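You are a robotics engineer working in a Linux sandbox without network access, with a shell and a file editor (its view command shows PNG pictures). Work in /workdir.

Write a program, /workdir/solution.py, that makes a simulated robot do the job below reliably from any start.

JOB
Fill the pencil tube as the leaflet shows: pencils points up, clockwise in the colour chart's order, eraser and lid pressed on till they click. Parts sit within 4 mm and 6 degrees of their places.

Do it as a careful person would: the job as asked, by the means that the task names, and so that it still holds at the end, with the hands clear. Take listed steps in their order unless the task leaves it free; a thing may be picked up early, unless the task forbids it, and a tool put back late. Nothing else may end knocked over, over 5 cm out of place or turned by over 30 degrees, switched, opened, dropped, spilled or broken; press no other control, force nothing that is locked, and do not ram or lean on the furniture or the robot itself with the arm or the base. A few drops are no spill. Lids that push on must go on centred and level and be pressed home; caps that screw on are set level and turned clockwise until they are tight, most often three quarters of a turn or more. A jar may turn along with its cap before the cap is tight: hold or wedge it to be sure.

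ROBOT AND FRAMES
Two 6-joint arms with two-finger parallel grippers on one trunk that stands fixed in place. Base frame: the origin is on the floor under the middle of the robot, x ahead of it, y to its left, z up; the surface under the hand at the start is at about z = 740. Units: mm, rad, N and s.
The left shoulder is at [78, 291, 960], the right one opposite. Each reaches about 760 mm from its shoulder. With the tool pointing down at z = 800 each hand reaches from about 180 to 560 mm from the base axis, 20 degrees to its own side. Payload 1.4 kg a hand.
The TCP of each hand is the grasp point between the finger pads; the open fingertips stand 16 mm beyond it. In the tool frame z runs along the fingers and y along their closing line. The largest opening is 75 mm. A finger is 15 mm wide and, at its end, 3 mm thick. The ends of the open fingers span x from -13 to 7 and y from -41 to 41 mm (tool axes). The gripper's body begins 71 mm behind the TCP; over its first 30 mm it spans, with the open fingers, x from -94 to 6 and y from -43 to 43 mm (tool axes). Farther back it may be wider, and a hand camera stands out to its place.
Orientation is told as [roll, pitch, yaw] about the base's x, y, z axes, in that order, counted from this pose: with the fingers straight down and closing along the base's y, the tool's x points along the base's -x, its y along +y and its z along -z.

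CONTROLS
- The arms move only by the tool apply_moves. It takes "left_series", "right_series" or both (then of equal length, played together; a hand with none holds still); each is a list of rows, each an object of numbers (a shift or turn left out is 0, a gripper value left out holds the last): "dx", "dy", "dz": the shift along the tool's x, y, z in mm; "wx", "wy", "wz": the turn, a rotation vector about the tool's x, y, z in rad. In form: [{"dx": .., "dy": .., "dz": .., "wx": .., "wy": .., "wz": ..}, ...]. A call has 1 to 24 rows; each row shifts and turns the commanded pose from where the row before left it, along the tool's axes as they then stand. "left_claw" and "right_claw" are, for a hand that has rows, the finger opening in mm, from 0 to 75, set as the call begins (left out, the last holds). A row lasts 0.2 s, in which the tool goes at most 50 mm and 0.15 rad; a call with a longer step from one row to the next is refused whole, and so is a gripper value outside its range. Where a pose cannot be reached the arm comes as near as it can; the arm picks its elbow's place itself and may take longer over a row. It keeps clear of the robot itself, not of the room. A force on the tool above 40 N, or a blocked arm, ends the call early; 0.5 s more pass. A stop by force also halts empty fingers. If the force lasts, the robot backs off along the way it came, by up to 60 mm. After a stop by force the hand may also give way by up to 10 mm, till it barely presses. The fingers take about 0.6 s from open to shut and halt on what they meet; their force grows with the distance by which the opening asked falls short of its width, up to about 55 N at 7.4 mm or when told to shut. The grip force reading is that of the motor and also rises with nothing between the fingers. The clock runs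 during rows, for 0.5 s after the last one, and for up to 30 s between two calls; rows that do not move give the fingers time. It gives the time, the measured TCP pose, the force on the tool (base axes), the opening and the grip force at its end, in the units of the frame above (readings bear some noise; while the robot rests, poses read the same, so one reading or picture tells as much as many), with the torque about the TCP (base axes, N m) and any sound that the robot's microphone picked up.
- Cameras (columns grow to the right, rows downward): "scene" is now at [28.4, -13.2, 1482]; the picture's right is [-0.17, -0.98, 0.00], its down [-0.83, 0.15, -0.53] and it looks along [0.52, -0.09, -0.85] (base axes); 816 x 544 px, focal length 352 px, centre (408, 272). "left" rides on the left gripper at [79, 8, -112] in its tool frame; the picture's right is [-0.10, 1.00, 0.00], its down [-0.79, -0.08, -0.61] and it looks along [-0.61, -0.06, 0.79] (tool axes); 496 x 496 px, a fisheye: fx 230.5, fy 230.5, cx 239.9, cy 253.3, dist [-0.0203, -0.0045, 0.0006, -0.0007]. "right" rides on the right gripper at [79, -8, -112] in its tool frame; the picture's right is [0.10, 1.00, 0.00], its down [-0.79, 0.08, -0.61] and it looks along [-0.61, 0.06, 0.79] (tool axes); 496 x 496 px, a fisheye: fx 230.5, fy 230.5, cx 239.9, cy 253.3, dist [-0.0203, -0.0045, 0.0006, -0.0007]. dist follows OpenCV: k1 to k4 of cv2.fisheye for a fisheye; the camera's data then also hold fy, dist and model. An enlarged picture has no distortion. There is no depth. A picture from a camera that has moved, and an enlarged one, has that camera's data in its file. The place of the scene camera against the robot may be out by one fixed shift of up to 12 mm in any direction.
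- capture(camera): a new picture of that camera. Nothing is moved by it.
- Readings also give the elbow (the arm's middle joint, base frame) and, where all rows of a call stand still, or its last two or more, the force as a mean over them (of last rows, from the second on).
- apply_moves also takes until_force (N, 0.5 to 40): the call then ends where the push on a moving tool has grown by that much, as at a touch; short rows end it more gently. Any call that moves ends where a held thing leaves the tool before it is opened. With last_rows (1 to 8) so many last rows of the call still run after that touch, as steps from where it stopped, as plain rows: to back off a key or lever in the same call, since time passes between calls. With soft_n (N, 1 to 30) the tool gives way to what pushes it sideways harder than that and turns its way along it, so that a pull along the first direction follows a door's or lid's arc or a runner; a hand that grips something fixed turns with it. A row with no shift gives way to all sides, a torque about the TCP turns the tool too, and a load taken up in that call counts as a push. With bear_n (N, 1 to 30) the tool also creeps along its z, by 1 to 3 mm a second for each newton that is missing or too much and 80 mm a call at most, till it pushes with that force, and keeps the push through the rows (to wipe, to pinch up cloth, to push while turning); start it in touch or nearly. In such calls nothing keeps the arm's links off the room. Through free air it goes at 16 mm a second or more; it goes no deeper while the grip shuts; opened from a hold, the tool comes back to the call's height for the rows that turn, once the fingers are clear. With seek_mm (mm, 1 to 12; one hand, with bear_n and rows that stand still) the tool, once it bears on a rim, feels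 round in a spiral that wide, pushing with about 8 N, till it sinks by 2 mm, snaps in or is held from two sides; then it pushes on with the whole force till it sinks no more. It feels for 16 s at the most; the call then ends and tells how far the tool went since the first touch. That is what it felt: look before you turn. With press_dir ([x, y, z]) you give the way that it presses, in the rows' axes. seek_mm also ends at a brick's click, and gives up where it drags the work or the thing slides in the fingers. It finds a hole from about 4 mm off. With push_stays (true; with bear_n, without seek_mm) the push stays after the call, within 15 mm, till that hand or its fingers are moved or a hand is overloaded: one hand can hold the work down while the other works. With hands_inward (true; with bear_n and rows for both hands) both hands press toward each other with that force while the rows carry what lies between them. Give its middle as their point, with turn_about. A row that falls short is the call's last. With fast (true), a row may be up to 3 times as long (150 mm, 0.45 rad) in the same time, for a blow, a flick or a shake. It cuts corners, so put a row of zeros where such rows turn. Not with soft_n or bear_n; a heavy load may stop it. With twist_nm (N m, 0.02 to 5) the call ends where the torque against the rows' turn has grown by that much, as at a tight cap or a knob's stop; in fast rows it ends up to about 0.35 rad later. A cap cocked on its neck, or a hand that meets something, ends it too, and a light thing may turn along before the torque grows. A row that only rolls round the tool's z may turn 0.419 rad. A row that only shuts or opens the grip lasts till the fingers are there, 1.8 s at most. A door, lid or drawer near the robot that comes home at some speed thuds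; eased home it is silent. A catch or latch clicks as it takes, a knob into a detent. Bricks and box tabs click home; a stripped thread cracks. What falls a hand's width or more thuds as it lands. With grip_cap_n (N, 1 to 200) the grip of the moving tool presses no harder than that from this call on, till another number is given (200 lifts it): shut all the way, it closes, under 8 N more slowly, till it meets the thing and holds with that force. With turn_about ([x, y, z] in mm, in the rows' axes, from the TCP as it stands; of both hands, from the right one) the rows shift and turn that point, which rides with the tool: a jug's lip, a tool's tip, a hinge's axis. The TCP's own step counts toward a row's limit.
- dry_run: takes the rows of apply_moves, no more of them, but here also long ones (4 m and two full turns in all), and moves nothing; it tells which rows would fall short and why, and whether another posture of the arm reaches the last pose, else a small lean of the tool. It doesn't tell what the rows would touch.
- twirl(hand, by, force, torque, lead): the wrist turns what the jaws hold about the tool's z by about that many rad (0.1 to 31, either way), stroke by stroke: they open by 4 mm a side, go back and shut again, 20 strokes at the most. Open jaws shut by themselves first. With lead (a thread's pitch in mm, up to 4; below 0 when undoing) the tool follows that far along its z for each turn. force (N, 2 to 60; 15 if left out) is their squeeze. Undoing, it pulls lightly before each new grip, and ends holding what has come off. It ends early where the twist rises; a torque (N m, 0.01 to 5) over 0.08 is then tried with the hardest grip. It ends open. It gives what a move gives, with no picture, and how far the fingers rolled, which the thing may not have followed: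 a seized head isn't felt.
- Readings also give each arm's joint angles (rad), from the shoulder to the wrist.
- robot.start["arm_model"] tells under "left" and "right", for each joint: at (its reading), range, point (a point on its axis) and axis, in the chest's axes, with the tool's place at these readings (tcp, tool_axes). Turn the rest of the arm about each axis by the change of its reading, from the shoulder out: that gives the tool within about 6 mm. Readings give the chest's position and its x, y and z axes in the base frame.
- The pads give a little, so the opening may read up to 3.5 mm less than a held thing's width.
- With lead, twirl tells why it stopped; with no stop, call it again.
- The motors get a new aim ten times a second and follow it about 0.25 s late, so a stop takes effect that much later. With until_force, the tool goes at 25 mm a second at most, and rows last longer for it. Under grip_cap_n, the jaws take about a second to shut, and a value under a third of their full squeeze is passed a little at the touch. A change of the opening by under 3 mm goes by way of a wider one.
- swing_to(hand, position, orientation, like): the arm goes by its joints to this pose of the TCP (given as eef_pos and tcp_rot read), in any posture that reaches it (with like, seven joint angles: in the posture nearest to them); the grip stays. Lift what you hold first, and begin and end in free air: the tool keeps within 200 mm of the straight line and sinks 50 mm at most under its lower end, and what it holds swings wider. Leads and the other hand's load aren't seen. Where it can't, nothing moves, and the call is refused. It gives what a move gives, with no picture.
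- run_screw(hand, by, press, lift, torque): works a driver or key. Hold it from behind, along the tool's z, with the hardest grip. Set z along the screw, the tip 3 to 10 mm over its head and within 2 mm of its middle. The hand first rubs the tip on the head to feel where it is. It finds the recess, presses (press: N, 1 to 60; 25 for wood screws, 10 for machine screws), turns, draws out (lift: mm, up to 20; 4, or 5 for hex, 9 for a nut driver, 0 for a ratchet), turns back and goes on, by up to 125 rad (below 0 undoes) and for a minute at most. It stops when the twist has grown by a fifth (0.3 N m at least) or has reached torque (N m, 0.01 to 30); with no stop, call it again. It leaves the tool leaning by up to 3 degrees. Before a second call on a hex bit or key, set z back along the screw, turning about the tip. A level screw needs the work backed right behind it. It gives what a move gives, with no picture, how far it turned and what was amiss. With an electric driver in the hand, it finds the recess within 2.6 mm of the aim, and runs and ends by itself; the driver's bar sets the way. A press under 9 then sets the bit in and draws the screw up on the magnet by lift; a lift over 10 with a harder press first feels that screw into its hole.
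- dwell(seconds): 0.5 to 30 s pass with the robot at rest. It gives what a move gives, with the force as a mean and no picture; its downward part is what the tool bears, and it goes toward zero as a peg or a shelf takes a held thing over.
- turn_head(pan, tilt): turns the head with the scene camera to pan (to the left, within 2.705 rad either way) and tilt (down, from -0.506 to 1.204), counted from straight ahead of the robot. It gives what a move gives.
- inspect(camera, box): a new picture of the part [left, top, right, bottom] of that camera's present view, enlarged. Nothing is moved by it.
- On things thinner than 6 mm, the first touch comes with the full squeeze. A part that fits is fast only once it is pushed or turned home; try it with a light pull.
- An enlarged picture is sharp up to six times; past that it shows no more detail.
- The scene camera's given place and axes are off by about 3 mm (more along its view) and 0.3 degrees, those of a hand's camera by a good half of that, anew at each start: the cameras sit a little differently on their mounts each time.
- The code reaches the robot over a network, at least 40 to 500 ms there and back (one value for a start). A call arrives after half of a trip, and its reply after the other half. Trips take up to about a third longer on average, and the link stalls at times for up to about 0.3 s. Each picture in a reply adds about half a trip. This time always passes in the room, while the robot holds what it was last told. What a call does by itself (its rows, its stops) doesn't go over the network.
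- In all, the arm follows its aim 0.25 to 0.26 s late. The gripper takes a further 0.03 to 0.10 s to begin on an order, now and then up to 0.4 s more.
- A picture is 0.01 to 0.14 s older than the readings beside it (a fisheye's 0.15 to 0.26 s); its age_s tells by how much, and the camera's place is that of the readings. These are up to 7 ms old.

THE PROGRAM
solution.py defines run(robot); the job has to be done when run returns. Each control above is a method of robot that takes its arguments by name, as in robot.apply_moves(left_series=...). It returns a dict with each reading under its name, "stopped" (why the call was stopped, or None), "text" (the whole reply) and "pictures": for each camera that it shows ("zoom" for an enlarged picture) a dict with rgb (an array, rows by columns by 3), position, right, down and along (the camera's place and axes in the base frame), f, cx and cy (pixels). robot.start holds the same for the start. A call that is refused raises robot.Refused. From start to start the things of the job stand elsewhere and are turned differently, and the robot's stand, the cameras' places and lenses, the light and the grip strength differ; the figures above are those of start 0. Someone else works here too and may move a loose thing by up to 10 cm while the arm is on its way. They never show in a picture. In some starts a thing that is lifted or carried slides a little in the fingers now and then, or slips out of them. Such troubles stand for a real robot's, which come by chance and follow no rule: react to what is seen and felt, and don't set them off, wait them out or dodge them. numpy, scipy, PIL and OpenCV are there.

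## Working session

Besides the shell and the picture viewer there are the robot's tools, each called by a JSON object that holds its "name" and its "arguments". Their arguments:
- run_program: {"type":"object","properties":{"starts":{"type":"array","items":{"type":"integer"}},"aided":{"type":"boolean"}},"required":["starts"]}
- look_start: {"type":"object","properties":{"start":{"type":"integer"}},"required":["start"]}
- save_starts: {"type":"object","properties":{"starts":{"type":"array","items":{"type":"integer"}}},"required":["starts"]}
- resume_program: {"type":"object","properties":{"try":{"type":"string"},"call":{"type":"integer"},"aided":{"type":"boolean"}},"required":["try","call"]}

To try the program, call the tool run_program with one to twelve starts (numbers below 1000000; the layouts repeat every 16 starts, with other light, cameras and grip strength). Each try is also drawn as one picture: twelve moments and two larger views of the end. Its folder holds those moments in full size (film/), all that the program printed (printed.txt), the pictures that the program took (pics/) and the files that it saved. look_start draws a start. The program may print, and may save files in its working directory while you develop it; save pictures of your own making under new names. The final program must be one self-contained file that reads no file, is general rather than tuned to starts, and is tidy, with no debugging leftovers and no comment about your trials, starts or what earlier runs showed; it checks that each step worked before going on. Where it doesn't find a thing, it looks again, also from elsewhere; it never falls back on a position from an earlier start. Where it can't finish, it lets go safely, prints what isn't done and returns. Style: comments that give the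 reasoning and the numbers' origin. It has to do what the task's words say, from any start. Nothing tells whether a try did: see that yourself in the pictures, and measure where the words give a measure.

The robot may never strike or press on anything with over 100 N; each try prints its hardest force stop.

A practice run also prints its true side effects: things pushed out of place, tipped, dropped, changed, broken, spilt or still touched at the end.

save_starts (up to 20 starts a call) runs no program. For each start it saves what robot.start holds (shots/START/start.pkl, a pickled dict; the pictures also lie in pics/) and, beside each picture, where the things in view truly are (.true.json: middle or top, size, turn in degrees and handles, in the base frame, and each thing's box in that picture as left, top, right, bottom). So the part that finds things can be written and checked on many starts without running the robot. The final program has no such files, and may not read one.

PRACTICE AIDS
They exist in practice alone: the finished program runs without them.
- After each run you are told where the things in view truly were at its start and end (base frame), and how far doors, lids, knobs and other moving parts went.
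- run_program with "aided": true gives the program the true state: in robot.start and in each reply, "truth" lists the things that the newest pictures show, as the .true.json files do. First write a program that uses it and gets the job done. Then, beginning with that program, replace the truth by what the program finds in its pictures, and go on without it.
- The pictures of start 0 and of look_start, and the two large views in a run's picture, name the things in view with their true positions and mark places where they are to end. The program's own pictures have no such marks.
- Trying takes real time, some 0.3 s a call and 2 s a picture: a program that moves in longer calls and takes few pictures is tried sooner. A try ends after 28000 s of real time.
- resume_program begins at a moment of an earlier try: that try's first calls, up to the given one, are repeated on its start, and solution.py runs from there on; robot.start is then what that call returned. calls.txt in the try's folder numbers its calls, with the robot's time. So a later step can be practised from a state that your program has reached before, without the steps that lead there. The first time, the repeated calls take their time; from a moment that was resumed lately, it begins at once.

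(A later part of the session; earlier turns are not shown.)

```bash
cd /workdir/dev; ls; wc -l parts/*.py; cat parts/7_job.py
```

```text
__pycache__
an1.py
an2.py
an3.py
an4.py
an5.py
an6.py
base.py
bp.py
build.sh
bundle.py
c91.py
cal.pkl
cc.py
col.py
cov.py
dat.py
dbg_tr.py
droptest.py
e1.py
e2.py
ed.py
ef.py
er.py
es.py
es2.py
es3.py
extra.json
fit0.py
fs.py
ft.py
geo1.py
geo2.py
geo3.py
geo4.py
h.py
ho.py
ho2.py
jd.py
jf.py
jp.py
jp2.py
jr.py
jv.py
kin0.py
ln.py
mnt.py
mnt2.py
mock.py
mont.py
mp.py
parts
parts_019
parts_021
parts_023
parts_024
parts_025
parts_025b
parts_026
parts_027
parts_028
pl.py
plot.py
pp.py
prof.py
pulltest.py
rl.py
rp.py
show.py
show2.py
show3.py
show4.py
sl.py
slk.py
slk2.py
sol.py
sol_026.py
sol_027.py
sol_028.py
strip.py
t1.py
t2.py
t3.py
t4.py
t5.py
t6.py
terr.py
tip.py
ts.py
unw.py
vt.py
wrapper.py
   113 parts/0_head.py
   150 parts/1_arm.py
   135 parts/2_shapes.py
   220 parts/3_picture.py
   261 parts/4_world.py
   232 parts/5_rig.py
   220 parts/6_find.py
   653 parts/7_job.py
  1984 total

# ------------------------------------------------------------------ the job

# base: what a part goes on; seat: the height of its foot there; mouth: the height at which it
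# enters; play: how far it can sit off centre; grip: the height of the pads on it; width: its
# width there; opening: of the fingers around it; squeeze and press: newtons for holding it
# and, at the most, for pressing it home (the eraser clicks at about 6 and the lid at 12).
Part = namedtuple("Part", "base seat mouth play grip width opening squeeze press")
PARTS = {"tube": Part("holder", 9.6, 30, 1.0, 50, 57, 75, 12, 0),
         "insert": Part("tube", 3.6, 88, 0.8, 99, 12, 32, 25, 0),
         "eraser": Part("insert", 104, 112, 0.4, 19, 17, 40, 40, 16),
         **dict.fromkeys(PENCILS, Part("insert", 2.8, 79.8, 0.7, 150, 7, 19, 20, 0)),
         "lid": Part("tube", 68.5, 88, 0.4, 108, 58.6, 75, 25, 24)}  # in the leaflet's order
Plan = namedtuple("Plan", "arm grip tilt taking fitting")
HOPELESS = -0.5  # merits of poses run from 1 (roomy) over 0 (touching) to -1 (out of reach)
PULL = 7.0  # a light pull: plain to see, yet the eraser stays on its pin and the tube in the holder
POINTS = 178  # the height of the pencils' points in the insert
# Where a pencil changes hands (given by the left hand): here all joints have 0.8 rad to spare.
HANDOVER = np.array([460.0, -17, 1000]), unit(np.array([0.113, -0.782, 0.614]))
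PAD = np.array([-3.0, 0, 5])  # the middle of the pads in the tool's axes
# How far a part may shift and turn between the pads, in the tool's axes, as it is taken or carried.
SETTLING = spread((1.5, 0.4, 1.5), (0.012, 0.03, 0.012))
SLIP = spread((1.5, 0.1, 1.5), (0.004, 0.03, 0.004))
# How far the tube and the insert can be nudged within their play.
NUDGE = spread((0.4, 0.4, 0.2), (0.005, 0.005, 0.03))


def gripping(point, heading, tilt):
    """The tool's pose with the middle of its pads at a point."""
    return hand_pose(point, heading, tilt) @ frame(-PAD)


def above_table(grip, gap):
    """A grip, raised if need be so that the fingertips keep a gap from the table."""
    return shifted(grip, Z * max(TABLE + gap - carry(grip, FINGERS[1].skin)[:, 2].min(), 0))


def figures(name, pose):
    """A part's figures for taking it at a pose. A lying insert would swing out if held by its post."""
    if name == "insert" and not stands(pose):
        return PARTS[name]._replace(grip=60, width=49.6, opening=75)
    return PARTS[name]


def grip_at(name, pose, tilt, way, skew=0):
    """The grip on a part at a pose.

    way is the heading if the part stands; if it lies, +1 leans the fingers toward its top and
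    -1 toward its foot, and skew turns them off that line. A lying pencil is taken 50 mm from its
    foot, between the tray's racks, and 4 mm high, which keeps the fingertips off the tray's floor.
    """
    if name in PENCILS and not stands(pose):
        point = carry(pose, 50 * Z) + 4 * Z
    else:
        point = carry(pose, Z * (SHAPES[name].height / 2 if skew else figures(name, pose).grip))
    heading = way if stands(pose) else bearing(way * pose[:3, 2]) + skew
    return above_table(gripping(point, heading, tilt), -2)


def backed(pose, distance):
    """A tool pose drawn back between the planes of its pads, a little steeper than the fingers."""
    return pose @ frame(-distance * (Z + 0.25 * X))


class Job:
    """The leaflet's steps, each with its checks."""

    def __init__(self, robot):
        self.rig = Rig(robot)
        self.world, self.arms = self.rig.world, list(self.rig.arms.values())
        self.finder = Finder(self.rig)
        self.first_hole, self.pressed = 0, set()
        self.veer = 0  # turns the liked headings, so that a step that keeps failing goes another way

    def other(self, arm):
        return self.arms[arm is self.arms[0]]

    # -- where things go

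    def mouth(self, name):
        """Where a part's foot enters its base, in the base's axes."""
        if name in PENCILS:
            return HOLES[(self.first_hole - PENCILS.index(name)) % 10]
        return Z * PARTS[name].mouth

    def seat(self, name):
        return self.mouth(name) + Z * (PARTS[name].seat - PARTS[name].mouth)

    def foot(self, name):
        """A part's foot as seen from its mouth."""
        return self.world.relative(name, PARTS[name].base)[:3, 3] - self.mouth(name)

    def entered(self, name):
        foot = self.foot(name)
        return foot[2] < 1 and np.hypot(*foot[:2]) < 3.5

    def may_be_fast(self, name):
        """A click between two calls goes unheard, so any pressed part this far down may have latched."""
        part = PARTS[name]
        return part.press and self.entered(name) and self.foot(name)[2] < part.seat - part.mouth + 5

    def is_home(self, name):
        """Within 3 mm and 4 degrees of its seat, which leaves the task's bounds a margin.

        A pencil's height is seen to about 3 mm only; one that sticks does so far higher up.
        """
        pose = self.world.relative(name, PARTS[name].base)
        x, y, z = pose[:3, 3] - self.seat(name)
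        seated = np.hypot(x, y) < 3 and z < (7 if name in PENCILS else 3)
        upright = pose[2, 2] > np.cos(np.radians(4))
        return seated and upright and (name in self.pressed or not PARTS[name].press)

    def clear_height(self, name):
        """How far above its mouth a part's foot clears all that stands in the tube."""
        return 25 + (POINTS + 4 - PARTS[name].mouth if name in (*PENCILS, "lid") else 0)

    def over(self, arm, height, heading):
        """The tool's pose that holds its part upright, with the foot at a height above its mouth."""
        name = arm.holds
        foot = self.world.pose(PARTS[name].base) @ frame(self.mouth(name) + Z * height)
        tool = self.world.relative(arm.side + " tool", name)
        return foot @ frame(turn=Z * (heading + np.pi / 2 - bearing((foot @ tool)[:3, 1]))) @ tool

    def heading(self, arm):
        return bearing(self.rig.tool(arm)[:, 1]) - np.pi / 2

    def on_load(self, arm, height=0):
        """The point of the held part's axis at a height above its foot, in the tool's axes."""
        return carry(self.world.relative(arm.holds, arm.side + " tool"), Z * height)

    def hold(self, arm):
        """Height of the pads on the held part, and the tool's tilt when that stands upright."""
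        tool = self.world.relative(arm.side + " tool", arm.holds)
        return carry(tool, PAD)[2], np.arctan2(-tool[2, 0], -tool[2, 2])

    # -- planning

    def reach(self, arm, pose):
        q = self.world.joints(arm, pose)
        if room_left(q) < 0.02:
            raise Setback(f"the {arm.side} arm cannot reach that far")
        return q

    def ease(self, arm, poses, opening, ignore):
        """Up to 1: how much room an arm has at these poses, in its joints and among the parts."""
        joints = [self.world.joints(arm, pose) for pose in poses]
        if any(q is None for q in joints):
            return -1
        # An elbow at 0.55 rad is only 6 mm from full stretch, which the arm's error may use up.
        room = min(min(room_left(q), q[2] - 0.55) for q in joints)
        if room < 0.08:
            return -1
        obstacles = self.world.obstacles(arm, ignore)
        gap = min(self.world.clearance(arm, q, obstacles, opening, coarse=False) for q in joints)
        return min(room / 0.35, gap / 20, 1)

    def best_heading(self, arm, point, tilt, rise, opening, ignore, liked):
        """The roomiest heading for a grip at a point, the nearer to the liked one the better."""
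        def merit(heading):
            grip = gripping(point, heading, tilt)
            poses = [grip, backed(grip, 60), shifted(grip, Z * rise)]
            return self.ease(arm, poses, opening, ignore) - 0.25 * abs(wrap(heading - liked - self.veer))
        headings = bearing(point - arm.shoulder[:3, 3]) + np.linspace(-0.9, 0.9, 13)
        return max((merit(heading), heading) for heading in headings)

    def fitting_heading(self, arm, name, tilt):
        """From which side to fit a part: best across the scene camera's view, for two views."""
        part = PARTS[name]
        base = carry(self.world.pose(part.base), self.mouth(name) * [1, 1, 0])
        liked = bearing(base - self.world.pose("scene")[:3, 3]) - arm.outward * 1.1
        low = POINTS + 18 if name in PENCILS else part.seat + part.grip
        high = part.mouth + part.grip + self.clear_height(name)
        return self.best_heading(arm, base + Z * low, tilt, high - low, part.opening,
                                 [name, part.base, *PENCILS], liked)

    def picking_heading(self, arm, name, tilt):
        point = carry(self.world.pose(name), Z * PARTS[name].grip)
        return self.best_heading(arm, point, tilt, 40, PARTS[name].opening, [name, PARTS[name].base],
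                                 bearing(point - arm.shoulder[:3, 3]))

    def fitting_tilt(self, arm, name):
        """The merit and the tilt of the grip that suits the fitting best."""
        return max((self.fitting_heading(arm, name, tilt)[0] - 0.5 * abs(tilt - 0.8), tilt)
                   for tilt in (0.8, 0.95, 1.1, 1.25))

    def suits(self, arm):
        """Whether the job can go on from the hold that an arm has on its part."""
        name, (height, tilt) = arm.holds, self.hold(arm)
        if name in PENCILS and height < 100:
            return tilt > 0 and self.fitting_tilt(self.other(arm), name)[0] > HOPELESS
        if name == "insert" and height < 80:  # fingers on its body do not fit into the tube
            return False
        return self.entered(name) or self.fitting_heading(arm, name, tilt)[0] > HOPELESS

    def grip_on(self, name, *how):
        """The grip on a part where it is now."""
        return grip_at(name, self.world.pose(name), *how)

    def ease_at(self, arm, name, grip):
        opening = figures(name, self.world.pose(name)).opening
        return self.ease(arm, [grip, backed(grip, 65)], opening, PENCILS if name in PENCILS else [name])

    def plans(self, name):
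        """The ways to take a loose part: arm, grip, and the merits of taking and of fitting it."""
        for arm in self.arms:
            if stands(self.world.pose(name)):
                for tilt in (0.45, 0.6, 0.75, 0.9, 1.05, 1.2):
                    merit, heading = self.picking_heading(arm, name, tilt)
                    yield Plan(arm, partial(self.grip_on, name, tilt, heading), tilt,
                               merit, self.fitting_heading(arm, name, tilt)[0])
                continue
            # A pencil has to change hands, as no wrist can both take it and stand it up. A round
            # part that has fallen over is taken with the fingers leaning back, to be stood up.
            handed = name in PENCILS and self.fitting_tilt(self.other(arm), name)[0]
            tilts = (0, 0.2, 0.45, 0.6, 0.75) + (() if name in PENCILS else (0.9, -0.35, -0.5))
            # Only the eraser is slim enough to slide into line between pads that close on it askew.
            skews = (0, 0.35, -0.35) if name == "eraser" else (0,)
            for tilt, way, skew in itertools.product(tilts, (1, -1), skews):
                grip, fitting = partial(self.grip_on, name, tilt, way, skew), -1
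                if way > 0 and name in PENCILS:
                    fitting = handed
                elif way > 0 > tilt and not skew:
                    tilt += np.pi / 2
                    fitting = self.fitting_heading(arm, name, tilt)[0]
                yield Plan(arm, grip, tilt, self.ease_at(arm, name, grip()) - abs(skew) / 2, fitting)

    def bare_places(self, arm, taker, tilt, picture):
        """Tool poses at a tilt that put the load on bare wood, with how well taker can take it there."""
        name, world = arm.holds, self.world
        held, back = world.relative(name, arm.side + " tool"), inverse(world.pose("scene"))
        for spot, heading in itertools.product(table_grid(40), np.linspace(-2, 2, 11)):
            grip = gripping(spot, heading, tilt)
            skin = carry(grip @ held, SHAPES[name].skin)
            grip = above_table(shifted(grip, Z * (TABLE - skin[:, 2].min())), 0)
            around = (skin[::3, None] * [1, 1, 0] + circle(35, TABLE, 6)).reshape(-1, 3)
            if np.percentile(picture.like("wood", carry(back, around)), 2) < 0.25:
                continue
            placing = self.ease_at(arm, name, grip)
            if placing > 0:
                again = ((0.6, bearing(spot - taker.shoulder[:3, 3])) if stands(grip @ held)
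                         else (0.6 if name in PENCILS else -0.5, 1))
                taking = self.ease_at(taker, name, grip_at(name, grip @ held, *again))
                yield min(placing, taking) - abs(spot[1]) / 2000 - abs(heading) / 20, grip

    def bare_place(self, arm, taker):
        """The tool's pose for putting its load down: standing if it can be, and else lying."""
        picture, tilt = self.rig.enlarged("scene", None), self.hold(arm)[1]
        for lean in (tilt, tilt - np.sign(tilt) * np.pi / 2)[arm.holds in PENCILS:]:
            if options := list(self.bare_places(arm, taker, lean, picture)):
                return max(options, key=lambda option: option[0])[1]
        raise Setback(f"there is no room to put the {arm.holds} down")

    # -- measuring

    def see(self, camera, name):
        if not self.rig.look(camera, [name])[name]:
            raise Setback(f"the {camera} camera does not show the {name} where it was")

    def see_load(self, arm, cameras):
        """Measure how the held part sits in the fingers now; it may have slid on the way."""
        for widening in (2, 6):
            self.world.loosen(arm.holds, widening * SLIP, self.rig.tool(arm))
            if any(self.rig.look(camera, [arm.holds])[arm.holds] for camera in cameras):
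                return
        raise Setback(f"the {arm.holds} is not seen in the hand")

    def round_mouth(self, name):
        """Points to enlarge: the rim of a part's base, and the part from there to 45 mm up."""
        world, base = self.world, PARTS[name].base
< truncated lines 372-469 >
...      """Put the held part on the table, lowering it until the table bears it, and let go."""
        rig, name = self.rig, arm.holds
        rig.park(arm)
        with suppress(Setback):  # even unseen it has to be put down
            self.see_load(arm, [arm.side])
        grip = self.bare_place(arm, taker)
        rig.travel(arm, self.reach(arm, shifted(grip, 45 * Z)))
        rig.glide(arm, shifted(grip, 8 * Z), PAD, 2, 0.03, leg=20)
        self.lower(arm, shifted(grip, -12 * Z))
        pose = self.world.pose(name)
        gap = carry(pose, SHAPES[name].skin)[:, 2].min() - TABLE
        self.world.attach(name, None, shifted(pose, -Z * gap), spread(4, 0.03))
        self.back_off(arm, 75 if arm.width > 40 else PARTS[name].opening)
        rig.park(arm)

    def pick(self, name):
        """Take a loose part, if possible with a hold from which the job can go on."""
        plans = list(self.plans(name))
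        direct = [plan for plan in plans if min(plan.taking, plan.fitting) > HOPELESS]

        def merit(plan):  # a tilt of 0.6 rad keeps both the hand's camera off the table and the wrist low
            return (min(plan.taking, plan.fitting) if direct else plan.taking) - 0.5 * abs(plan.tilt - 0.6)
        plan = max(direct or plans, key=merit)
        if plan.taking <= HOPELESS:
            raise Setback(f"no hand reaches the {name}")
        self.take(plan.arm, name, plan.grip, figures(name, self.world.pose(name)).opening)
        if not self.entered(name):
            self.lift(plan.arm, 35)
        return plan.arm

    def hand_over(self, giver):
        """Pass a pencil to the other hand, which takes it from above, next to its point."""
        rig, world, name = self.rig, self.world, giver.holds
        rig.look(giver.side, [name])  # midway between the pads, it shows how that camera sits
        taker = self.other(giver)
        tilt = self.fitting_tilt(taker, name)[1]
        origin, axis = (v * [1, giver.outward, 1] for v in HANDOVER)
        held, options = world.relative(giver.side + " tool", name), []
        on_flats = bearing(held[:, 1]) - np.pi / 2  # the giver's pads have settled on two flats
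        for spin in np.radians(np.arange(0, 360, 20)):
            pose = along(origin, axis) @ frame(turn=Z * spin)
            for flat in on_flats + np.radians(np.arange(0, 360, 60)):
                grip = frame(turn=Z * flat) @ gripping(Z * PARTS[name].grip, 0, tilt)
                room = min(room_left(world.joints(arm, backed(pose @ tool, distance)))
                           for arm, tool in ((giver, held), (taker, grip)) for distance in (0, 65))
                options.append((room, pose @ held, grip))
        _, offer, grip = max(options, key=lambda option: option[0])
        rig.travel(giver, self.reach(giver, offer))
        world.loosen(giver.side + " tool", 2 * PLAY)  # with its wrist bent up, an arm sags differently
        self.see_load(giver, ["scene", giver.side])  # the giver's own camera sees it end on
        self.take(taker, name, lambda: world.pose(name) @ grip, 30)
        self.back_off(giver, 30)
        rig.park(giver)
        return taker

    def approach(self, arm, heading):
        """Carry the held part over its mouth and bring it down to just above that."""
        rig, top = self.rig, self.clear_height(arm.holds)
        rig.travel(arm, self.reach(arm, self.over(arm, top, heading)))
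        self.see_load(arm, [arm.side, "scene"])
        self.gauge(arm, ["scene"] if top > 30 else [arm.side], 0)
        if top > 30:  # down between the pencils, in short legs that stay within their gaps
            rig.glide(arm, self.over(arm, top - 15, heading), self.on_load(arm), 1.5)
            self.gauge(arm, [arm.side], 0.1)
            rig.glide(arm, self.over(arm, 14, heading), self.on_load(arm), 2.5, leg=24)
            self.gauge(arm, [arm.side], 0.1)
        rig.glide(arm, self.over(arm, 7, heading), self.on_load(arm), 1.5, leg=20)

    def sink(self, arm, heading):
        """Lower the held part into its mouth. False if it lands on the rim or does not click.

        A step that makes no way is followed by a shorter one with more push: aiming far below
        what bears the part would only drive the hand sideways.
        """
        rig, world, name = self.rig, self.world, arm.holds
        part = PARTS[name]
        # A pencil slides the rest of its way, as the fingers must stay above the others' points.
        end = (POINTS + 18 - self.hold(arm)[0] if name in PENCILS else part.seat) - part.mouth
        clicks, leg, push, unseen = rig.clicks, 4.0, 0, 0
        height = self.foot(name)[2]
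        for _ in range(40):
            leg = min(leg, max((height - end) / 2, 3))
            goal = self.over(arm, max(height - leg, end - 1), heading)
            try:
                rig.steer(arm, goal, self.on_load(arm, max(-height, 0)), allowance(0.6), 4, push)
            except Setback:  # a hard push may be stopped as a blocked arm
                break
            gone = height - self.foot(name)[2]
            height, unseen = height - gone, unseen + gone
            if rig.clicks > clicks if part.press else height < end + 1.5:
                return True
            # Under a hard push the arm gives, which its readings show as way made.
            stalled = gone < min(0.3 * leg, 1) or push > 8 and part.press
            if stalled and name in PENCILS and height < end + 9:
                return True  # it is well in its hole, and slides more freely once let go
            if stalled:
                leg, push = 2, push + min(2 + push / 3, 3.5)
            else:
                leg, push = np.clip(1.6 * gone, 2, 9), push * (gone < leg)
            if (stalled and push > 3) or unseen > 20:
                world.loosen(part.base, NUDGE)
                foot, unseen = self.gauge(arm, [arm.side], 0.5), 0
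                height = foot[2]
                # On the rim, more push would only build up until the hand jumps aside.
                on_rim = height > (-2 if part.press else -6)
                hopeless = push > (3 if name in PENCILS else 6) or np.hypot(*foot[:2]) > 1.5
                if push > max(part.press, 9) or (on_rim and hopeless):
                    break
        return rig.clicks > clicks if part.press else height < max(end + 3, -15)

    def holds_fast(self, arm):
        """Try a pressed part with a light pull: if it has clicked home, its base comes along."""
        rig, world, name = self.rig, self.world, arm.holds
        part = PARTS[name]
        down, rest = self.over(arm, part.seat - part.mouth, self.heading(arm)), world.pose(part.base)
        with suppress(Setback):  # however far it gets, it has to be put back
            rig.glide(arm, shifted(down, PULL * Z), self.on_load(arm), 1.2, stride=4)
        world.loosen(part.base, NUDGE + spread((0.5, 0.5, PULL / 2), 0.01))
        world.loosen(name, 0.3 * SLIP, rig.tool(arm))
        for camera in ("scene", arm.side):
            rig.look(camera, [name, part.base], self.round_mouth(name))
        pose = world.pose(part.base)
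        rise, gap = pose[2, 3] - rest[2, 3], world.relative(name, part.base)[2, 3] - part.seat
        self.lower(arm, down)
        world.attach(part.base, world.parent[part.base], shifted(pose, -Z * rise), 2 * NUDGE)
        return rise > max(gap, 2)

    def insert(self, arm, heading):
        """Line the held part up just above its mouth and sink it, afresh if it does not go in."""
        rig, name = self.rig, arm.holds
        for _ in range(6):
            if self.gauge(arm, [arm.side, "scene"], 0.3)[2] > 0:
                rig.glide(arm, self.over(arm, 2.5, heading), self.on_load(arm), 0.6, stride=4)
            if self.sink(arm, heading):
                return
            may_be_fast = self.may_be_fast(name)
            rig.relax(arm)
            if may_be_fast:
                if self.holds_fast(arm):
                    return
                continue
            if name in PENCILS:
                self.follow_turn()
            rig.glide(arm, self.over(arm, 5, heading), self.on_load(arm), 2, stride=5, leg=12)
        raise Setback(f"the {name} does not go home on the {part.base}")

    def release(self, arm):
        """Let go of the held part and measure, from the hand and from the head, that it is home."""
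        rig, world, name = self.rig, self.world, arm.holds
        base, play = PARTS[name].base, PARTS[name].play
        rig.relax(arm)
        if name in PENCILS and np.hypot(*self.gauge(arm, ["scene"], 1)[:2]) > 6:
            raise Setback(f"the {name} has missed its hole")
        held = world.relative(name, base)
        seat, drop = frame(self.seat(name), Z * bearing(held[:, 0])), max(held[2, 3] - PARTS[name].seat, 0)
        leeway = spread((play, play, 2 + min(drop, 4)), (play / 70, play / 70, 0.1))
        world.attach(name, base, world.pose(base) @ seat, leeway)
        self.back_off(arm, PARTS[name].opening)
        for other in {base, world.parent[base]} - {None, "holder"}:
            world.loosen(other, NUDGE)
        from_hand = rig.look(arm.side, [name, base])[name]
        low = from_hand and self.is_home(name)  # the head may take a point behind a pencil for its own
        rig.park(arm)
        if name in PENCILS:  # from above, the hand's camera may have taken a neighbour for it
            world.attach(name, base, world.pose(base) @ seat, leeway)
            self.follow_turn()
        from_head = rig.look("scene", [name, base])[name]
        seen = from_head or (from_hand and (from_head is None or name not in PENCILS))
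        if not seen:  # it may have stuck where it was let go
            leeway = spread((1, 1, 3 + drop / 2), (0.03, 0.03, 0.1))
            world.attach(name, base, world.pose(base) @ held, leeway)
        if not (seen and (low or self.is_home(name))):
            raise Setback(f"the {name} does not sit home")
        if name in PENCILS:  # its hole tells its place better than the pictures do
            world.attach(name, base, world.pose(base) @ seat, leeway)

    # -- the steps

    def fit(self, name):
        """Bring a part home from whatever state it is in, if need be by way of the table."""
        arm = next((arm for arm in self.arms if arm.holds == name), None)
        for _ in range(4):
            if arm is None:
                self.finder.locate(name)
                if self.is_home(name):
                    return
                arm = self.pick(name)
            if self.suits(arm):
                break
            fitter = max(self.arms, key=lambda arm: self.fitting_tilt(arm, name)[0])
            self.set_down(arm, self.other(fitter) if name in PENCILS else fitter)
            arm = None
        else:
            raise Setback(f"no hand reaches both the {name} and the {PARTS[name].base}")
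        if name in PENCILS and self.hold(arm)[0] < 100:
            arm = self.hand_over(arm)
        if self.entered(name):
            heading = self.heading(arm)
        else:
            heading = self.fitting_heading(arm, name, self.hold(arm)[1])[1]
            if name == PENCILS[0]:
                self.choose_first_hole(heading)
            self.approach(arm, heading)
        self.insert(arm, heading)
        self.pressed.add(name)
        self.release(arm)

    def choose_first_hole(self, heading):
        """The last holes, which are the hardest to see, are to face the head and the hand."""
        insert = self.world.pose("insert")
        to_head = unit(self.world.pose("scene")[:2, 3] - insert[:2, 3])
        open_side = bearing(to_head - [np.cos(heading), np.sin(heading)])
        self.first_hole = round((open_side - bearing(insert[:, 0])) / (2 * np.pi / 10) - 0.5)

    def lose(self, arm):
        """The load has slipped out. Over its mouth it may have fallen in, so it is sought there first."""
        name, arm.holds = arm.holds, None
        base = PARTS[name].base
        if self.world.knows(base) and np.hypot(*self.foot(name)[:2]) < 6:
            seat = self.world.pose(base) @ frame(self.seat(name))
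            self.world.attach(name, None, seat, spread((1, 1, 3), 0.02))
        else:
            self.finder.lose(name)

    def recover(self):
        """After a setback: feel what is still held, draw both hands away and find the holder."""
        for arm in sorted(self.arms, key=lambda arm: bool(arm.holds)):
            name = arm.holds
            if name:
                self.rig.claw(arm, 0, PARTS[name].squeeze)
                if arm.width < 0.4 * PARTS[name].width:
                    self.lose(arm)
                elif self.world.knows(PARTS[name].base) and self.may_be_fast(name):
                    # Lifted, it could take its base along; so it is left there and taken anew.
                    self.world.attach(name, PARTS[name].base, self.world.pose(name), spread(2, 0.02))
                    arm.holds = None
            if arm.parked:
                continue
            self.rig.relax(arm)
            with suppress(Setback):  # where the straight way out ends, parking seeks another
                if not arm.holds:
                    self.back_off(arm, max(arm.opening, min(arm.width + 12, 75)))
                elif self.world.knows(PARTS[name].base) and np.hypot(*self.foot(name)[:2]) < 60:
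                    self.lift(arm, max(self.clear_height(name) - self.foot(name)[2], 1))
            self.rig.park(arm)
        if self.finder.locate("holder") and self.world.parent.get("insert") == "tube":
            self.world.loosen("insert", spread(0, (0, 0, 0.15)))  # it may have been turned as well
        self.follow_turn()

    def persist(self, name):
        """Try a step several times; True once it has worked."""
        for attempt, self.veer in enumerate((0, 0, 0.6, -0.6, 0, 1.2, -1.2, 0)):
            try:
                if attempt or not self.world.knows("holder"):
                    self.recover()
                self.fit(name)
                return True
            except Setback as setback:
                print(f"{name}: {setback}")
        return False

    def work(self):
        """Do all steps in their order; gives the parts that are not fitted."""
        for arm in self.arms:
            with suppress(Setback):  # what it hides then is searched for when its turn comes
                self.rig.park(arm)
        self.finder.begin()
        left = list(itertools.dropwhile(self.persist, PARTS))
        if left:
            self.leave()
        return left

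    def leave(self):
        """Give up safely: put down what is held and get the hands out of the way."""
        for _ in range(3):
            with suppress(Setback):
                self.recover()
            with suppress(Setback):
                for arm in self.arms:
                    if arm.holds:
                        self.set_down(arm, arm)
                return


def run(robot):
    left = Job(robot).work()
    print("Not fitted: " + ", ".join(left) if left else "The pencil tube is filled and closed.")
```

```bash
cd /workdir/dev; cat parts/5_rig.py
```

```text
# ------------------------------------------------------------------ moving and looking

# The share of an outline found on edges: true fits give 0.6 to 0.95, false ones less.
GOOD_FIT, SURE_FIT = 0.5, 0.6
# By how much a joint that is moved misses its goal (rad); the first one has backlash too.
STEER_SCATTER = np.array([0.0030, 0.0012, 0.0016, 0.0012, 0.0012, 0.0012])
JOINT_SETS = np.array(list(itertools.product((0, 1), repeat=6)))


def allowance(within, turn=0.12):
    """The miss that may be left: sideways, in height, in lean and in turn about the upright."""
    lean = min(0.012 * within, turn)
    return np.array([within, within, max(within, 2), lean, lean, turn])


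class Rig:
    """The robot's controls, kept in step with the estimate."""

    def __init__(self, robot):
        self.robot = robot
        self.arms = {side: Arm(side, robot.start) for side in ("left", "right")}
        self.views = {name: Picture(name, data) for name, data in robot.start["pictures"].items()}
        self.world = World(self.arms, self.views)
        self.mounts = {side: [] for side in self.arms}  # how cameras' and tools' readings differ
        self.clicks = 0

    def tool(self, arm):
        return self.world.pose(arm.side + " tool")

    def listen(self, reply):
        heard = str(reply.get("heard"))
        self.clicks += "snap" in heard or "click" in heard
        return reply

    def note(self, reply):
        """Take in the readings of a reply."""
        self.listen(reply)
        for arm in self.arms.values():
            before = arm.q
            arm.read(reply)
            self.world.travelled(arm, arm.q - before)

    def anchor(self, arm, aim):
        """Set the robot's commanded pose outright, as rows can only shift it from where it is."""
        pose = arm.shoulder @ chain(aim)[-1] @ frame(turn=-Y * np.pi)
        arm.aim = aim
        with suppress(self.robot.Refused):
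            self.note(self.robot.swing_to(
                hand=arm.side, position=pose[:3, 3].tolist(), like=arm.posture,
                orientation=Rotation.from_matrix(pose[:3, :3]).as_euler("xyz").tolist()))

    def play(self, arm, aims, still=1, **options):
        """Take an arm's aim through joint angles, a row each. Tells why, if it was cut short."""
        rows = arm.rows_through(aims) + [{}] * still
        if len(aims):
            arm.aim, arm.parked = aims[-1], False
        for first in range(0, len(rows), 24):
            options[arm.side + "_series"] = rows[first:first + 24]
            try:
                reply = self.robot.apply_moves(**options)
                self.note(reply)
                why = reply["stopped"] or next((key for key in reply if "out of reach" in key), None)
            except self.robot.Refused as refusal:
                why = f"refused ({refusal})"
            if why:  # a stop changes what both arms are commanded to
                for each in self.arms.values():
                    self.anchor(each, each.q)
                return why
        return None

    def drive(self, arm, waypoints, stride, moved=np.ones(6), extra=np.zeros(6), **options):
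        """Move the joints through waypoints, each aim leading its joint by friction and lag."""
        path, here = [], arm.q
        for waypoint in waypoints:
            path += between(here, waypoint, stride)
            here = waypoint
        steps = np.diff([arm.q, *path, path[-1]], axis=0)
        way = np.where(abs(steps[-2]) > 1e-6, np.sign(steps[-2]), 0) * moved
        # A joint that is to stay gets its aim eased toward the middle of its friction.
        middle = (arm.slack[1] - arm.slack[-1]) / 2
        rest = middle + 0.6 * np.clip(arm.aim - arm.q - middle - extra, -FRICTION, FRICTION)
        leads = np.where(way != 0, arm.ahead(steps[:-1]), rest) + extra + WRIST_LEAD * steps[1:]
        aims = []
        for aim in np.clip(path + leads, LOWER + 0.005, UPPER - 0.005):
            aims += between(aims[-1] if aims else arm.aim, aim, 49, 0.149)
        arm.last_way = np.where(way != 0, way, arm.last_way)
        return self.play(arm, aims, **options)

    def travel(self, arm, goal, **options):
        """Go to joint angles through free air, drawing the hand up and back where that is needed."""
        obstacles = self.world.obstacles(arm)
        ends = [self.world.clearance(arm, q, obstacles) for q in (arm.q, goal)]
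        routes = []
        for lifts in sorted(itertools.product((0, 0.15, 0.35, 0.6), repeat=2), key=sum):
            # Leaning the upper arm back lifts the hand; the wrist takes back most of the tilt.
            vias = [np.clip(q + lift * np.array([0, -1, 0, 0.6, 0, 0]), LOWER + 0.05, UPPER - 0.05)
                    for q, lift in zip((arm.q, goal), lifts) if lift]
            route = [arm.q, *vias, goal]
            path = [q for a, b in zip(route, route[1:]) for q in between(a, b, 30)]
            # 35 mm cover the lag and the cut corners; next to the ends their own gap must do.
            wanted = [min(35, ends[0] + 4 * k, ends[1] + 4 * (len(path) - 1 - k)) for k in range(len(path))]
            gap = min(self.world.clearance(arm, q, obstacles) - want for q, want in zip(path, wanted))
            routes.append((gap - 6 * sum(lifts), gap, route[1:]))  # a detour has to gain something
            if gap > -1:
                break
        _, gap, best = max(routes, key=lambda route: route[0])
        if gap < -25:
            raise Setback(f"the {arm.side} arm found no free way")
        arm.unlearn()
        if why := self.drive(arm, best, 42, still=3, **options):
            raise Setback(f"the {arm.side} arm was stopped: {why}")

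    def park(self, arm, swing=0.9):
        """Fold an arm away to its own side, where it hides nothing."""
        goal = np.array([swing * arm.outward, -0.35, 1.95, 0.8, 0, 0])
        if abs(goal - arm.q).max() > 0.15:
            self.travel(arm, goal)
            self.anchor(arm, arm.aim)  # hundreds of rows add up to some thousandths of a rad
        arm.parked = True

    def relax(self, arm):
        """Bring the aims back to within the joints' friction, so that the hand pushes no more."""
        self.drive(arm, [arm.q], 10, np.zeros(6))

    def miss(self, arm, goal, point, q=None):
        """What a point of the tool and the tool's turn lack of a goal pose, in the base's axes."""
        tool = self.world.links(arm, q)[-1]
        return np.concatenate([carry(goal, point) - carry(tool, point), twist_of(goal @ inverse(tool))[3:]])

    def steer(self, arm, goal, point, allowed, stride, push=None):
        """One step toward a goal pose, weighing the miss at a point of the tool by what is allowed.

        Every joint that moves adds its own scatter, so the step uses just the set of joints that
        promises the least miss. In touch with something, push (N) leans the aims downward as well.
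        """
        motions = self.world.joint_motions(arm, carry(self.tool(arm), point))
        scaled, miss = motions / allowed[:, None], self.miss(arm, goal, point) / allowed
        solvers = np.linalg.pinv(scaled * JOINT_SETS[:, None, :])
        steps = solvers @ miss
        scatter = STEER_SCATTER * np.where(steps * arm.last_way > 0, 1, 1.5) * JOINT_SETS
        cost = ((miss - steps @ scaled.T) ** 2).sum(1) + (scatter ** 2 * (scaled ** 2).sum(0)).sum(1)
        choice = 1 + np.argmin(cost[1:])
        step = steps[choice]
        step = step + solvers[choice] @ (self.miss(arm, goal, point, arm.q + step) / allowed)
        # Falling a little short is better than going too far, as turning back scatters more.
        step = (step - np.clip(0.15 * step, -0.002, 0.002)) * JOINT_SETS[choice]
        if room_left(arm.q + step) < 0:
            raise Setback(f"the {arm.side} arm is at the end of its reach")
        extra = -(push or 0) * motions[2] / 1000 / STIFFNESS
        still = int(abs(step).max() > 0.004)
        if why := self.drive(arm, [arm.q + step], stride, JOINT_SETS[choice], extra, still=still):
            raise Setback(f"the {arm.side} arm was stopped: {why}")
        if push is None:
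            arm.learn(step)

    def glide(self, arm, goal, point, within, turn=0.12, stride=14, leg=45):
        """Steer along a straight line, leg by leg, until the point is within so many mm."""
        allowed, tries = allowance(within, turn), 6
        while tries > 0:
            miss = self.miss(arm, goal, point)
            if max(np.linalg.norm((miss / allowed)[:2]), abs(miss / allowed)[2:].max()) < 1:
                return
            share = 1 / np.ceil(np.linalg.norm(miss[:3]) / leg + 1e-9)
            tries -= 1 if share == 1 else 0.2
            self.steer(arm, shifted(goal, (share - 1) * miss[:3]), point, allowed, stride)
        if np.linalg.norm(self.miss(arm, goal, point)[:3]) > 2 * within + 3:
            raise Setback(f"the {arm.side} hand was held up")

    def claw(self, arm, opening, squeeze=200):
        """Set the fingers and give them time; told to shut, they hold with squeeze newtons."""
        arm.opening = opening
        rows = 5 if opening == 0 else 2  # under a cap the fingers take a second to shut
        self.play(arm, [], still=rows, grip_cap_n=squeeze, **{arm.side + "_claw": opening})

    def picture(self, camera, points, margin):
        """A new picture, enlarged so that it holds these points even if they are margin mm off."""
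        points = carry(inverse(self.world.pose(camera)), points)
        return self.enlarged(camera, self.box(self.views[camera], points, margin))

    def enlarged(self, camera, box):
        """A new picture of a box of the view, or of the whole view if there is no box."""
        if box is None:
            data = self.listen(self.robot.capture(camera=camera))["pictures"][camera]
        else:
            reply = self.robot.inspect(camera=camera, box=[int(v) for v in box])
            data = self.listen(reply)["pictures"]["zoom"]
        picture = Picture(camera, data, self.views[camera].wood)
        if camera == "scene":
            self.world.offset[camera] = picture.pose
        else:  # the picture's pose is a newer reading of the arm than the last reply
            arm, mounts = self.arms[camera], self.mounts[camera]
            seat = inverse(arm.shoulder) @ picture.pose
            mounts.append(twist_of(inverse(chain(arm.q)[-1] @ self.world.offset[camera]) @ seat))
            mount = self.world.offset[camera] @ from_twist(np.median(mounts, axis=0))
            arm.q = joints_for(seat @ inverse(mount))
        return picture

    @staticmethod
    def box(view, points, margin):
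        """The part of a view to enlarge for points (camera's axes) that may be margin mm off."""
        points = points[view.shows(points)]
        if not len(points):
            return None
        pixels = view.project(points)
        pad = 3 + margin * view.focal / np.linalg.norm(points, axis=1).min()
        low, high = pixels.min(0) - pad, pixels.max(0) + pad
        least = view.size / 6 if view.fisheye is None else 50  # past six times nothing is gained
        half = np.minimum(np.maximum(high - low, least), view.size) / 2
        middle = np.clip((low + high) / 2, half, view.size - half)
        # A fisheye's box is enlarged only if its corners lie within 63 degrees (247 pixels).
        for _ in range(12):
            if view.fisheye is None or np.linalg.norm(abs(middle - view.centre) + half) < 247:
                return [*(middle - half), *(middle + half)]
            middle, half = middle - unit(middle - view.centre), half - half / half.max()
        return None

    def look(self, camera, names, focus=None):
        """Measure parts in one picture. Per part: True if seen, False if not there, None if hidden."""
        world = self.world
        if focus is None:
            focus = np.vstack([carry(world.pose(name), SHAPES[name].skin) for name in names])
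        margin = 2.5 * np.sqrt(np.diag(world.doubt(names[0], camera)[0])[:3].max())
        picture, seen = self.picture(camera, focus, margin), {}
        for name in reversed(names):  # the first one last, when what hides it has been placed
            world.loosen(name, FIT_FLOOR / 2)  # the same view again is no fresh evidence
            fit = world.fit(picture, name)
            seen[name] = fit and bool(fit.quality > GOOD_FIT)
            if seen[name]:
                world.accept(fit)
        return seen
```

```bash
cd /workdir/dev; sed -n 250,372p parts/7_job.py
```

```text
                return max(options, key=lambda option: option[0])[1]
        raise Setback(f"there is no room to put the {arm.holds} down")

    # -- measuring

    def see(self, camera, name):
        if not self.rig.look(camera, [name])[name]:
            raise Setback(f"the {camera} camera does not show the {name} where it was")

    def see_load(self, arm, cameras):
        """Measure how the held part sits in the fingers now; it may have slid on the way."""
        for widening in (2, 6):
            self.world.loosen(arm.holds, widening * SLIP, self.rig.tool(arm))
            if any(self.rig.look(camera, [arm.holds])[arm.holds] for camera in cameras):
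                return
        raise Setback(f"the {arm.holds} is not seen in the hand")

    def round_mouth(self, name):
        """Points to enlarge: the rim of a part's base, and the part from there to 45 mm up."""
        world, base = self.world, PARTS[name].base
        skin, sunk = SHAPES[name].skin, max(-self.foot(name)[2], 0)
        rim = circle(40, 30, 12) if base == "holder" else circle(29, 76, 12)
        near_mouth = skin[(skin[:, 2] > sunk - 10) & (skin[:, 2] < sunk + 45)]
        return np.vstack([carry(world.pose(name), near_mouth), carry(world.pose(base), rim)])

    def gauge(self, arm, cameras, slip):
        """Measure the held part together with its base; gives the foot's place from the mouth.

        If one of them is not where it should be, both cameras look again with more leeway.
        """
        name, world = arm.holds, self.world
        base = PARTS[name].base
        names = [name, base] if base == "holder" else [name, base, world.parent[base]]
        focus = self.round_mouth(name)
        for widening in (0, 1.5, 6):
            world.loosen(name, max(slip, widening) * SLIP, self.rig.tool(arm))
            if widening:
                world.loosen(base, NUDGE)
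            looks = [self.rig.look(camera, names, focus) for camera in cameras]
            based = any(seen[base] or (base == "insert" and seen["tube"]) for seen in looks)
            verdicts = [seen[name] for seen in looks]
            # A part that is merely hidden keeps its estimate, as does a round one in its mouth.
            if based and (False not in verdicts or (widening and any(verdicts))
                          or (name not in PENCILS and self.entered(name))):
                return self.foot(name)
            cameras = [arm.side, "scene"]
        raise Setback(f"the {name} has slid in the fingers" if based else f"the {base} is not where it was")

    def follow_turn(self):
        """The holes look alike every 36 degrees, so the pencils in them tell how the insert is turned."""
        world = self.world
        seated = [name for name in PENCILS if world.knows(name) and world.parent[name] == "insert"]
        if not seated:
            return
        insert = world.pose("insert")
        picture = self.rig.picture("scene", carry(insert, np.vstack([HOLES, HOLES + 80 * Z])), 10)
        view = world.relative("insert", "scene")
        shaft = np.vstack([circle(2, z, 4) for z in range(30, 71, 10)])

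        def merit(turn):
            return sum(picture.share(name, carry(view @ frame(turn=Z * turn), self.mouth(name) + shaft))
                       for name in seated) - 0.2 * abs(turn)
        turn = max(np.radians(np.arange(-180, 180, 3)), key=merit)
        if abs(turn) > 0.12:  # less than that is within this measure's scatter
            world.attach("insert", "tube", insert @ frame(turn=Z * turn), NUDGE + spread(0, (0, 0, 0.05)))

    # -- single actions

    def take(self, arm, name, grip, opening):
        """Close in on a part and grip it. grip() gives the tool's pose from the newest estimate."""
        rig, world, part = self.rig, self.world, figures(name, self.world.pose(name))
        turn = 0.025 if name in PENCILS else 0.12  # the pads must lie along a pencil
        unsure = np.sqrt(np.trace(world.doubt(name, arm.side)[0][:3, :3])) > 8
        arm.opening = opening
        ready = self.reach(arm, backed(grip(), 110 if unsure else 65))
        rig.travel(arm, ready, **{arm.side + "_claw": opening})
        for distance, within, stride in ((60, 6, 14), (24, 2.5, 14), (0, 1.8, 7))[0 if unsure else 1:]:
            self.see(arm.side, name)
            if name == "eraser" and distance == 0 and not stands(world.pose(name)):
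                self.finder.check_ends(name, arm.side)
            rig.glide(arm, above_table(backed(grip(), distance), 5), PAD, within, turn, stride)
        rig.look(arm.side, [name])  # the fingers may hide it by now
        rig.glide(arm, above_table(grip(), 5), PAD, 2.2, turn)
        if above_table(grip(), 3)[2, 3] > grip()[2, 3]:
            self.lower(arm, grip())
        rig.claw(arm, 0, part.squeeze)
        if not -5 < arm.width - part.width < 2.5:
            raise Setback(f"the fingers shut to {arm.width:.0f} mm on the {name}")
        arm.holds = name
        pose, tool = world.pose(name), rig.tool(arm)
        at_pads = carry(pose, Z * carry(inverse(pose), carry(tool, PAD))[2])
        if name not in PENCILS and not stands(pose):  # the pads have turned it into their line
            askew = np.arcsin(pose[:3, 2] @ tool[:3, 1]) * unit(np.cross(tool[:3, 1], pose[:3, 2]))
            pose = frame(at_pads, askew) @ shifted(pose, -at_pads)
        centred = shifted(pose, -tool[:3, 1] * carry(inverse(tool), at_pads)[1])
        world.attach(name, arm.side + " tool", centred, SETTLING, tool)

    def lift(self, arm, height):
        self.rig.glide(arm, shifted(self.rig.tool(arm), Z * height), PAD, 8)

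    def lower(self, arm, pose):
        """Go down to a pose in short steps, or until the table bears the fingers or their load."""
        rig = self.rig
        for _ in range(5):
            height = rig.tool(arm)[2, 3] - pose[2, 3]
            rig.steer(arm, shifted(pose, Z * max(height - 4, 0)), PAD, allowance(1.5, 0.03), 4, 0.5)
            if not 1 < rig.tool(arm)[2, 3] - pose[2, 3] < height - 1.2:
                break
        rig.relax(arm)

    def back_off(self, arm, opening):
        """Open the fingers and draw them off what is between them."""
        arm.holds = None
        self.rig.claw(arm, opening)
        self.rig.glide(arm, backed(self.rig.tool(arm), 48), PAD, 8, stride=20, leg=25)

    def set_down(self, arm, taker):
        """Put the held part on the table, lowering it until the table bears it, and let go."""
        rig, name = self.rig, arm.holds
        rig.park(arm)
        with suppress(Setback):  # even unseen it has to be put down
            self.see_load(arm, [arm.side])
        grip = self.bare_place(arm, taker)
```

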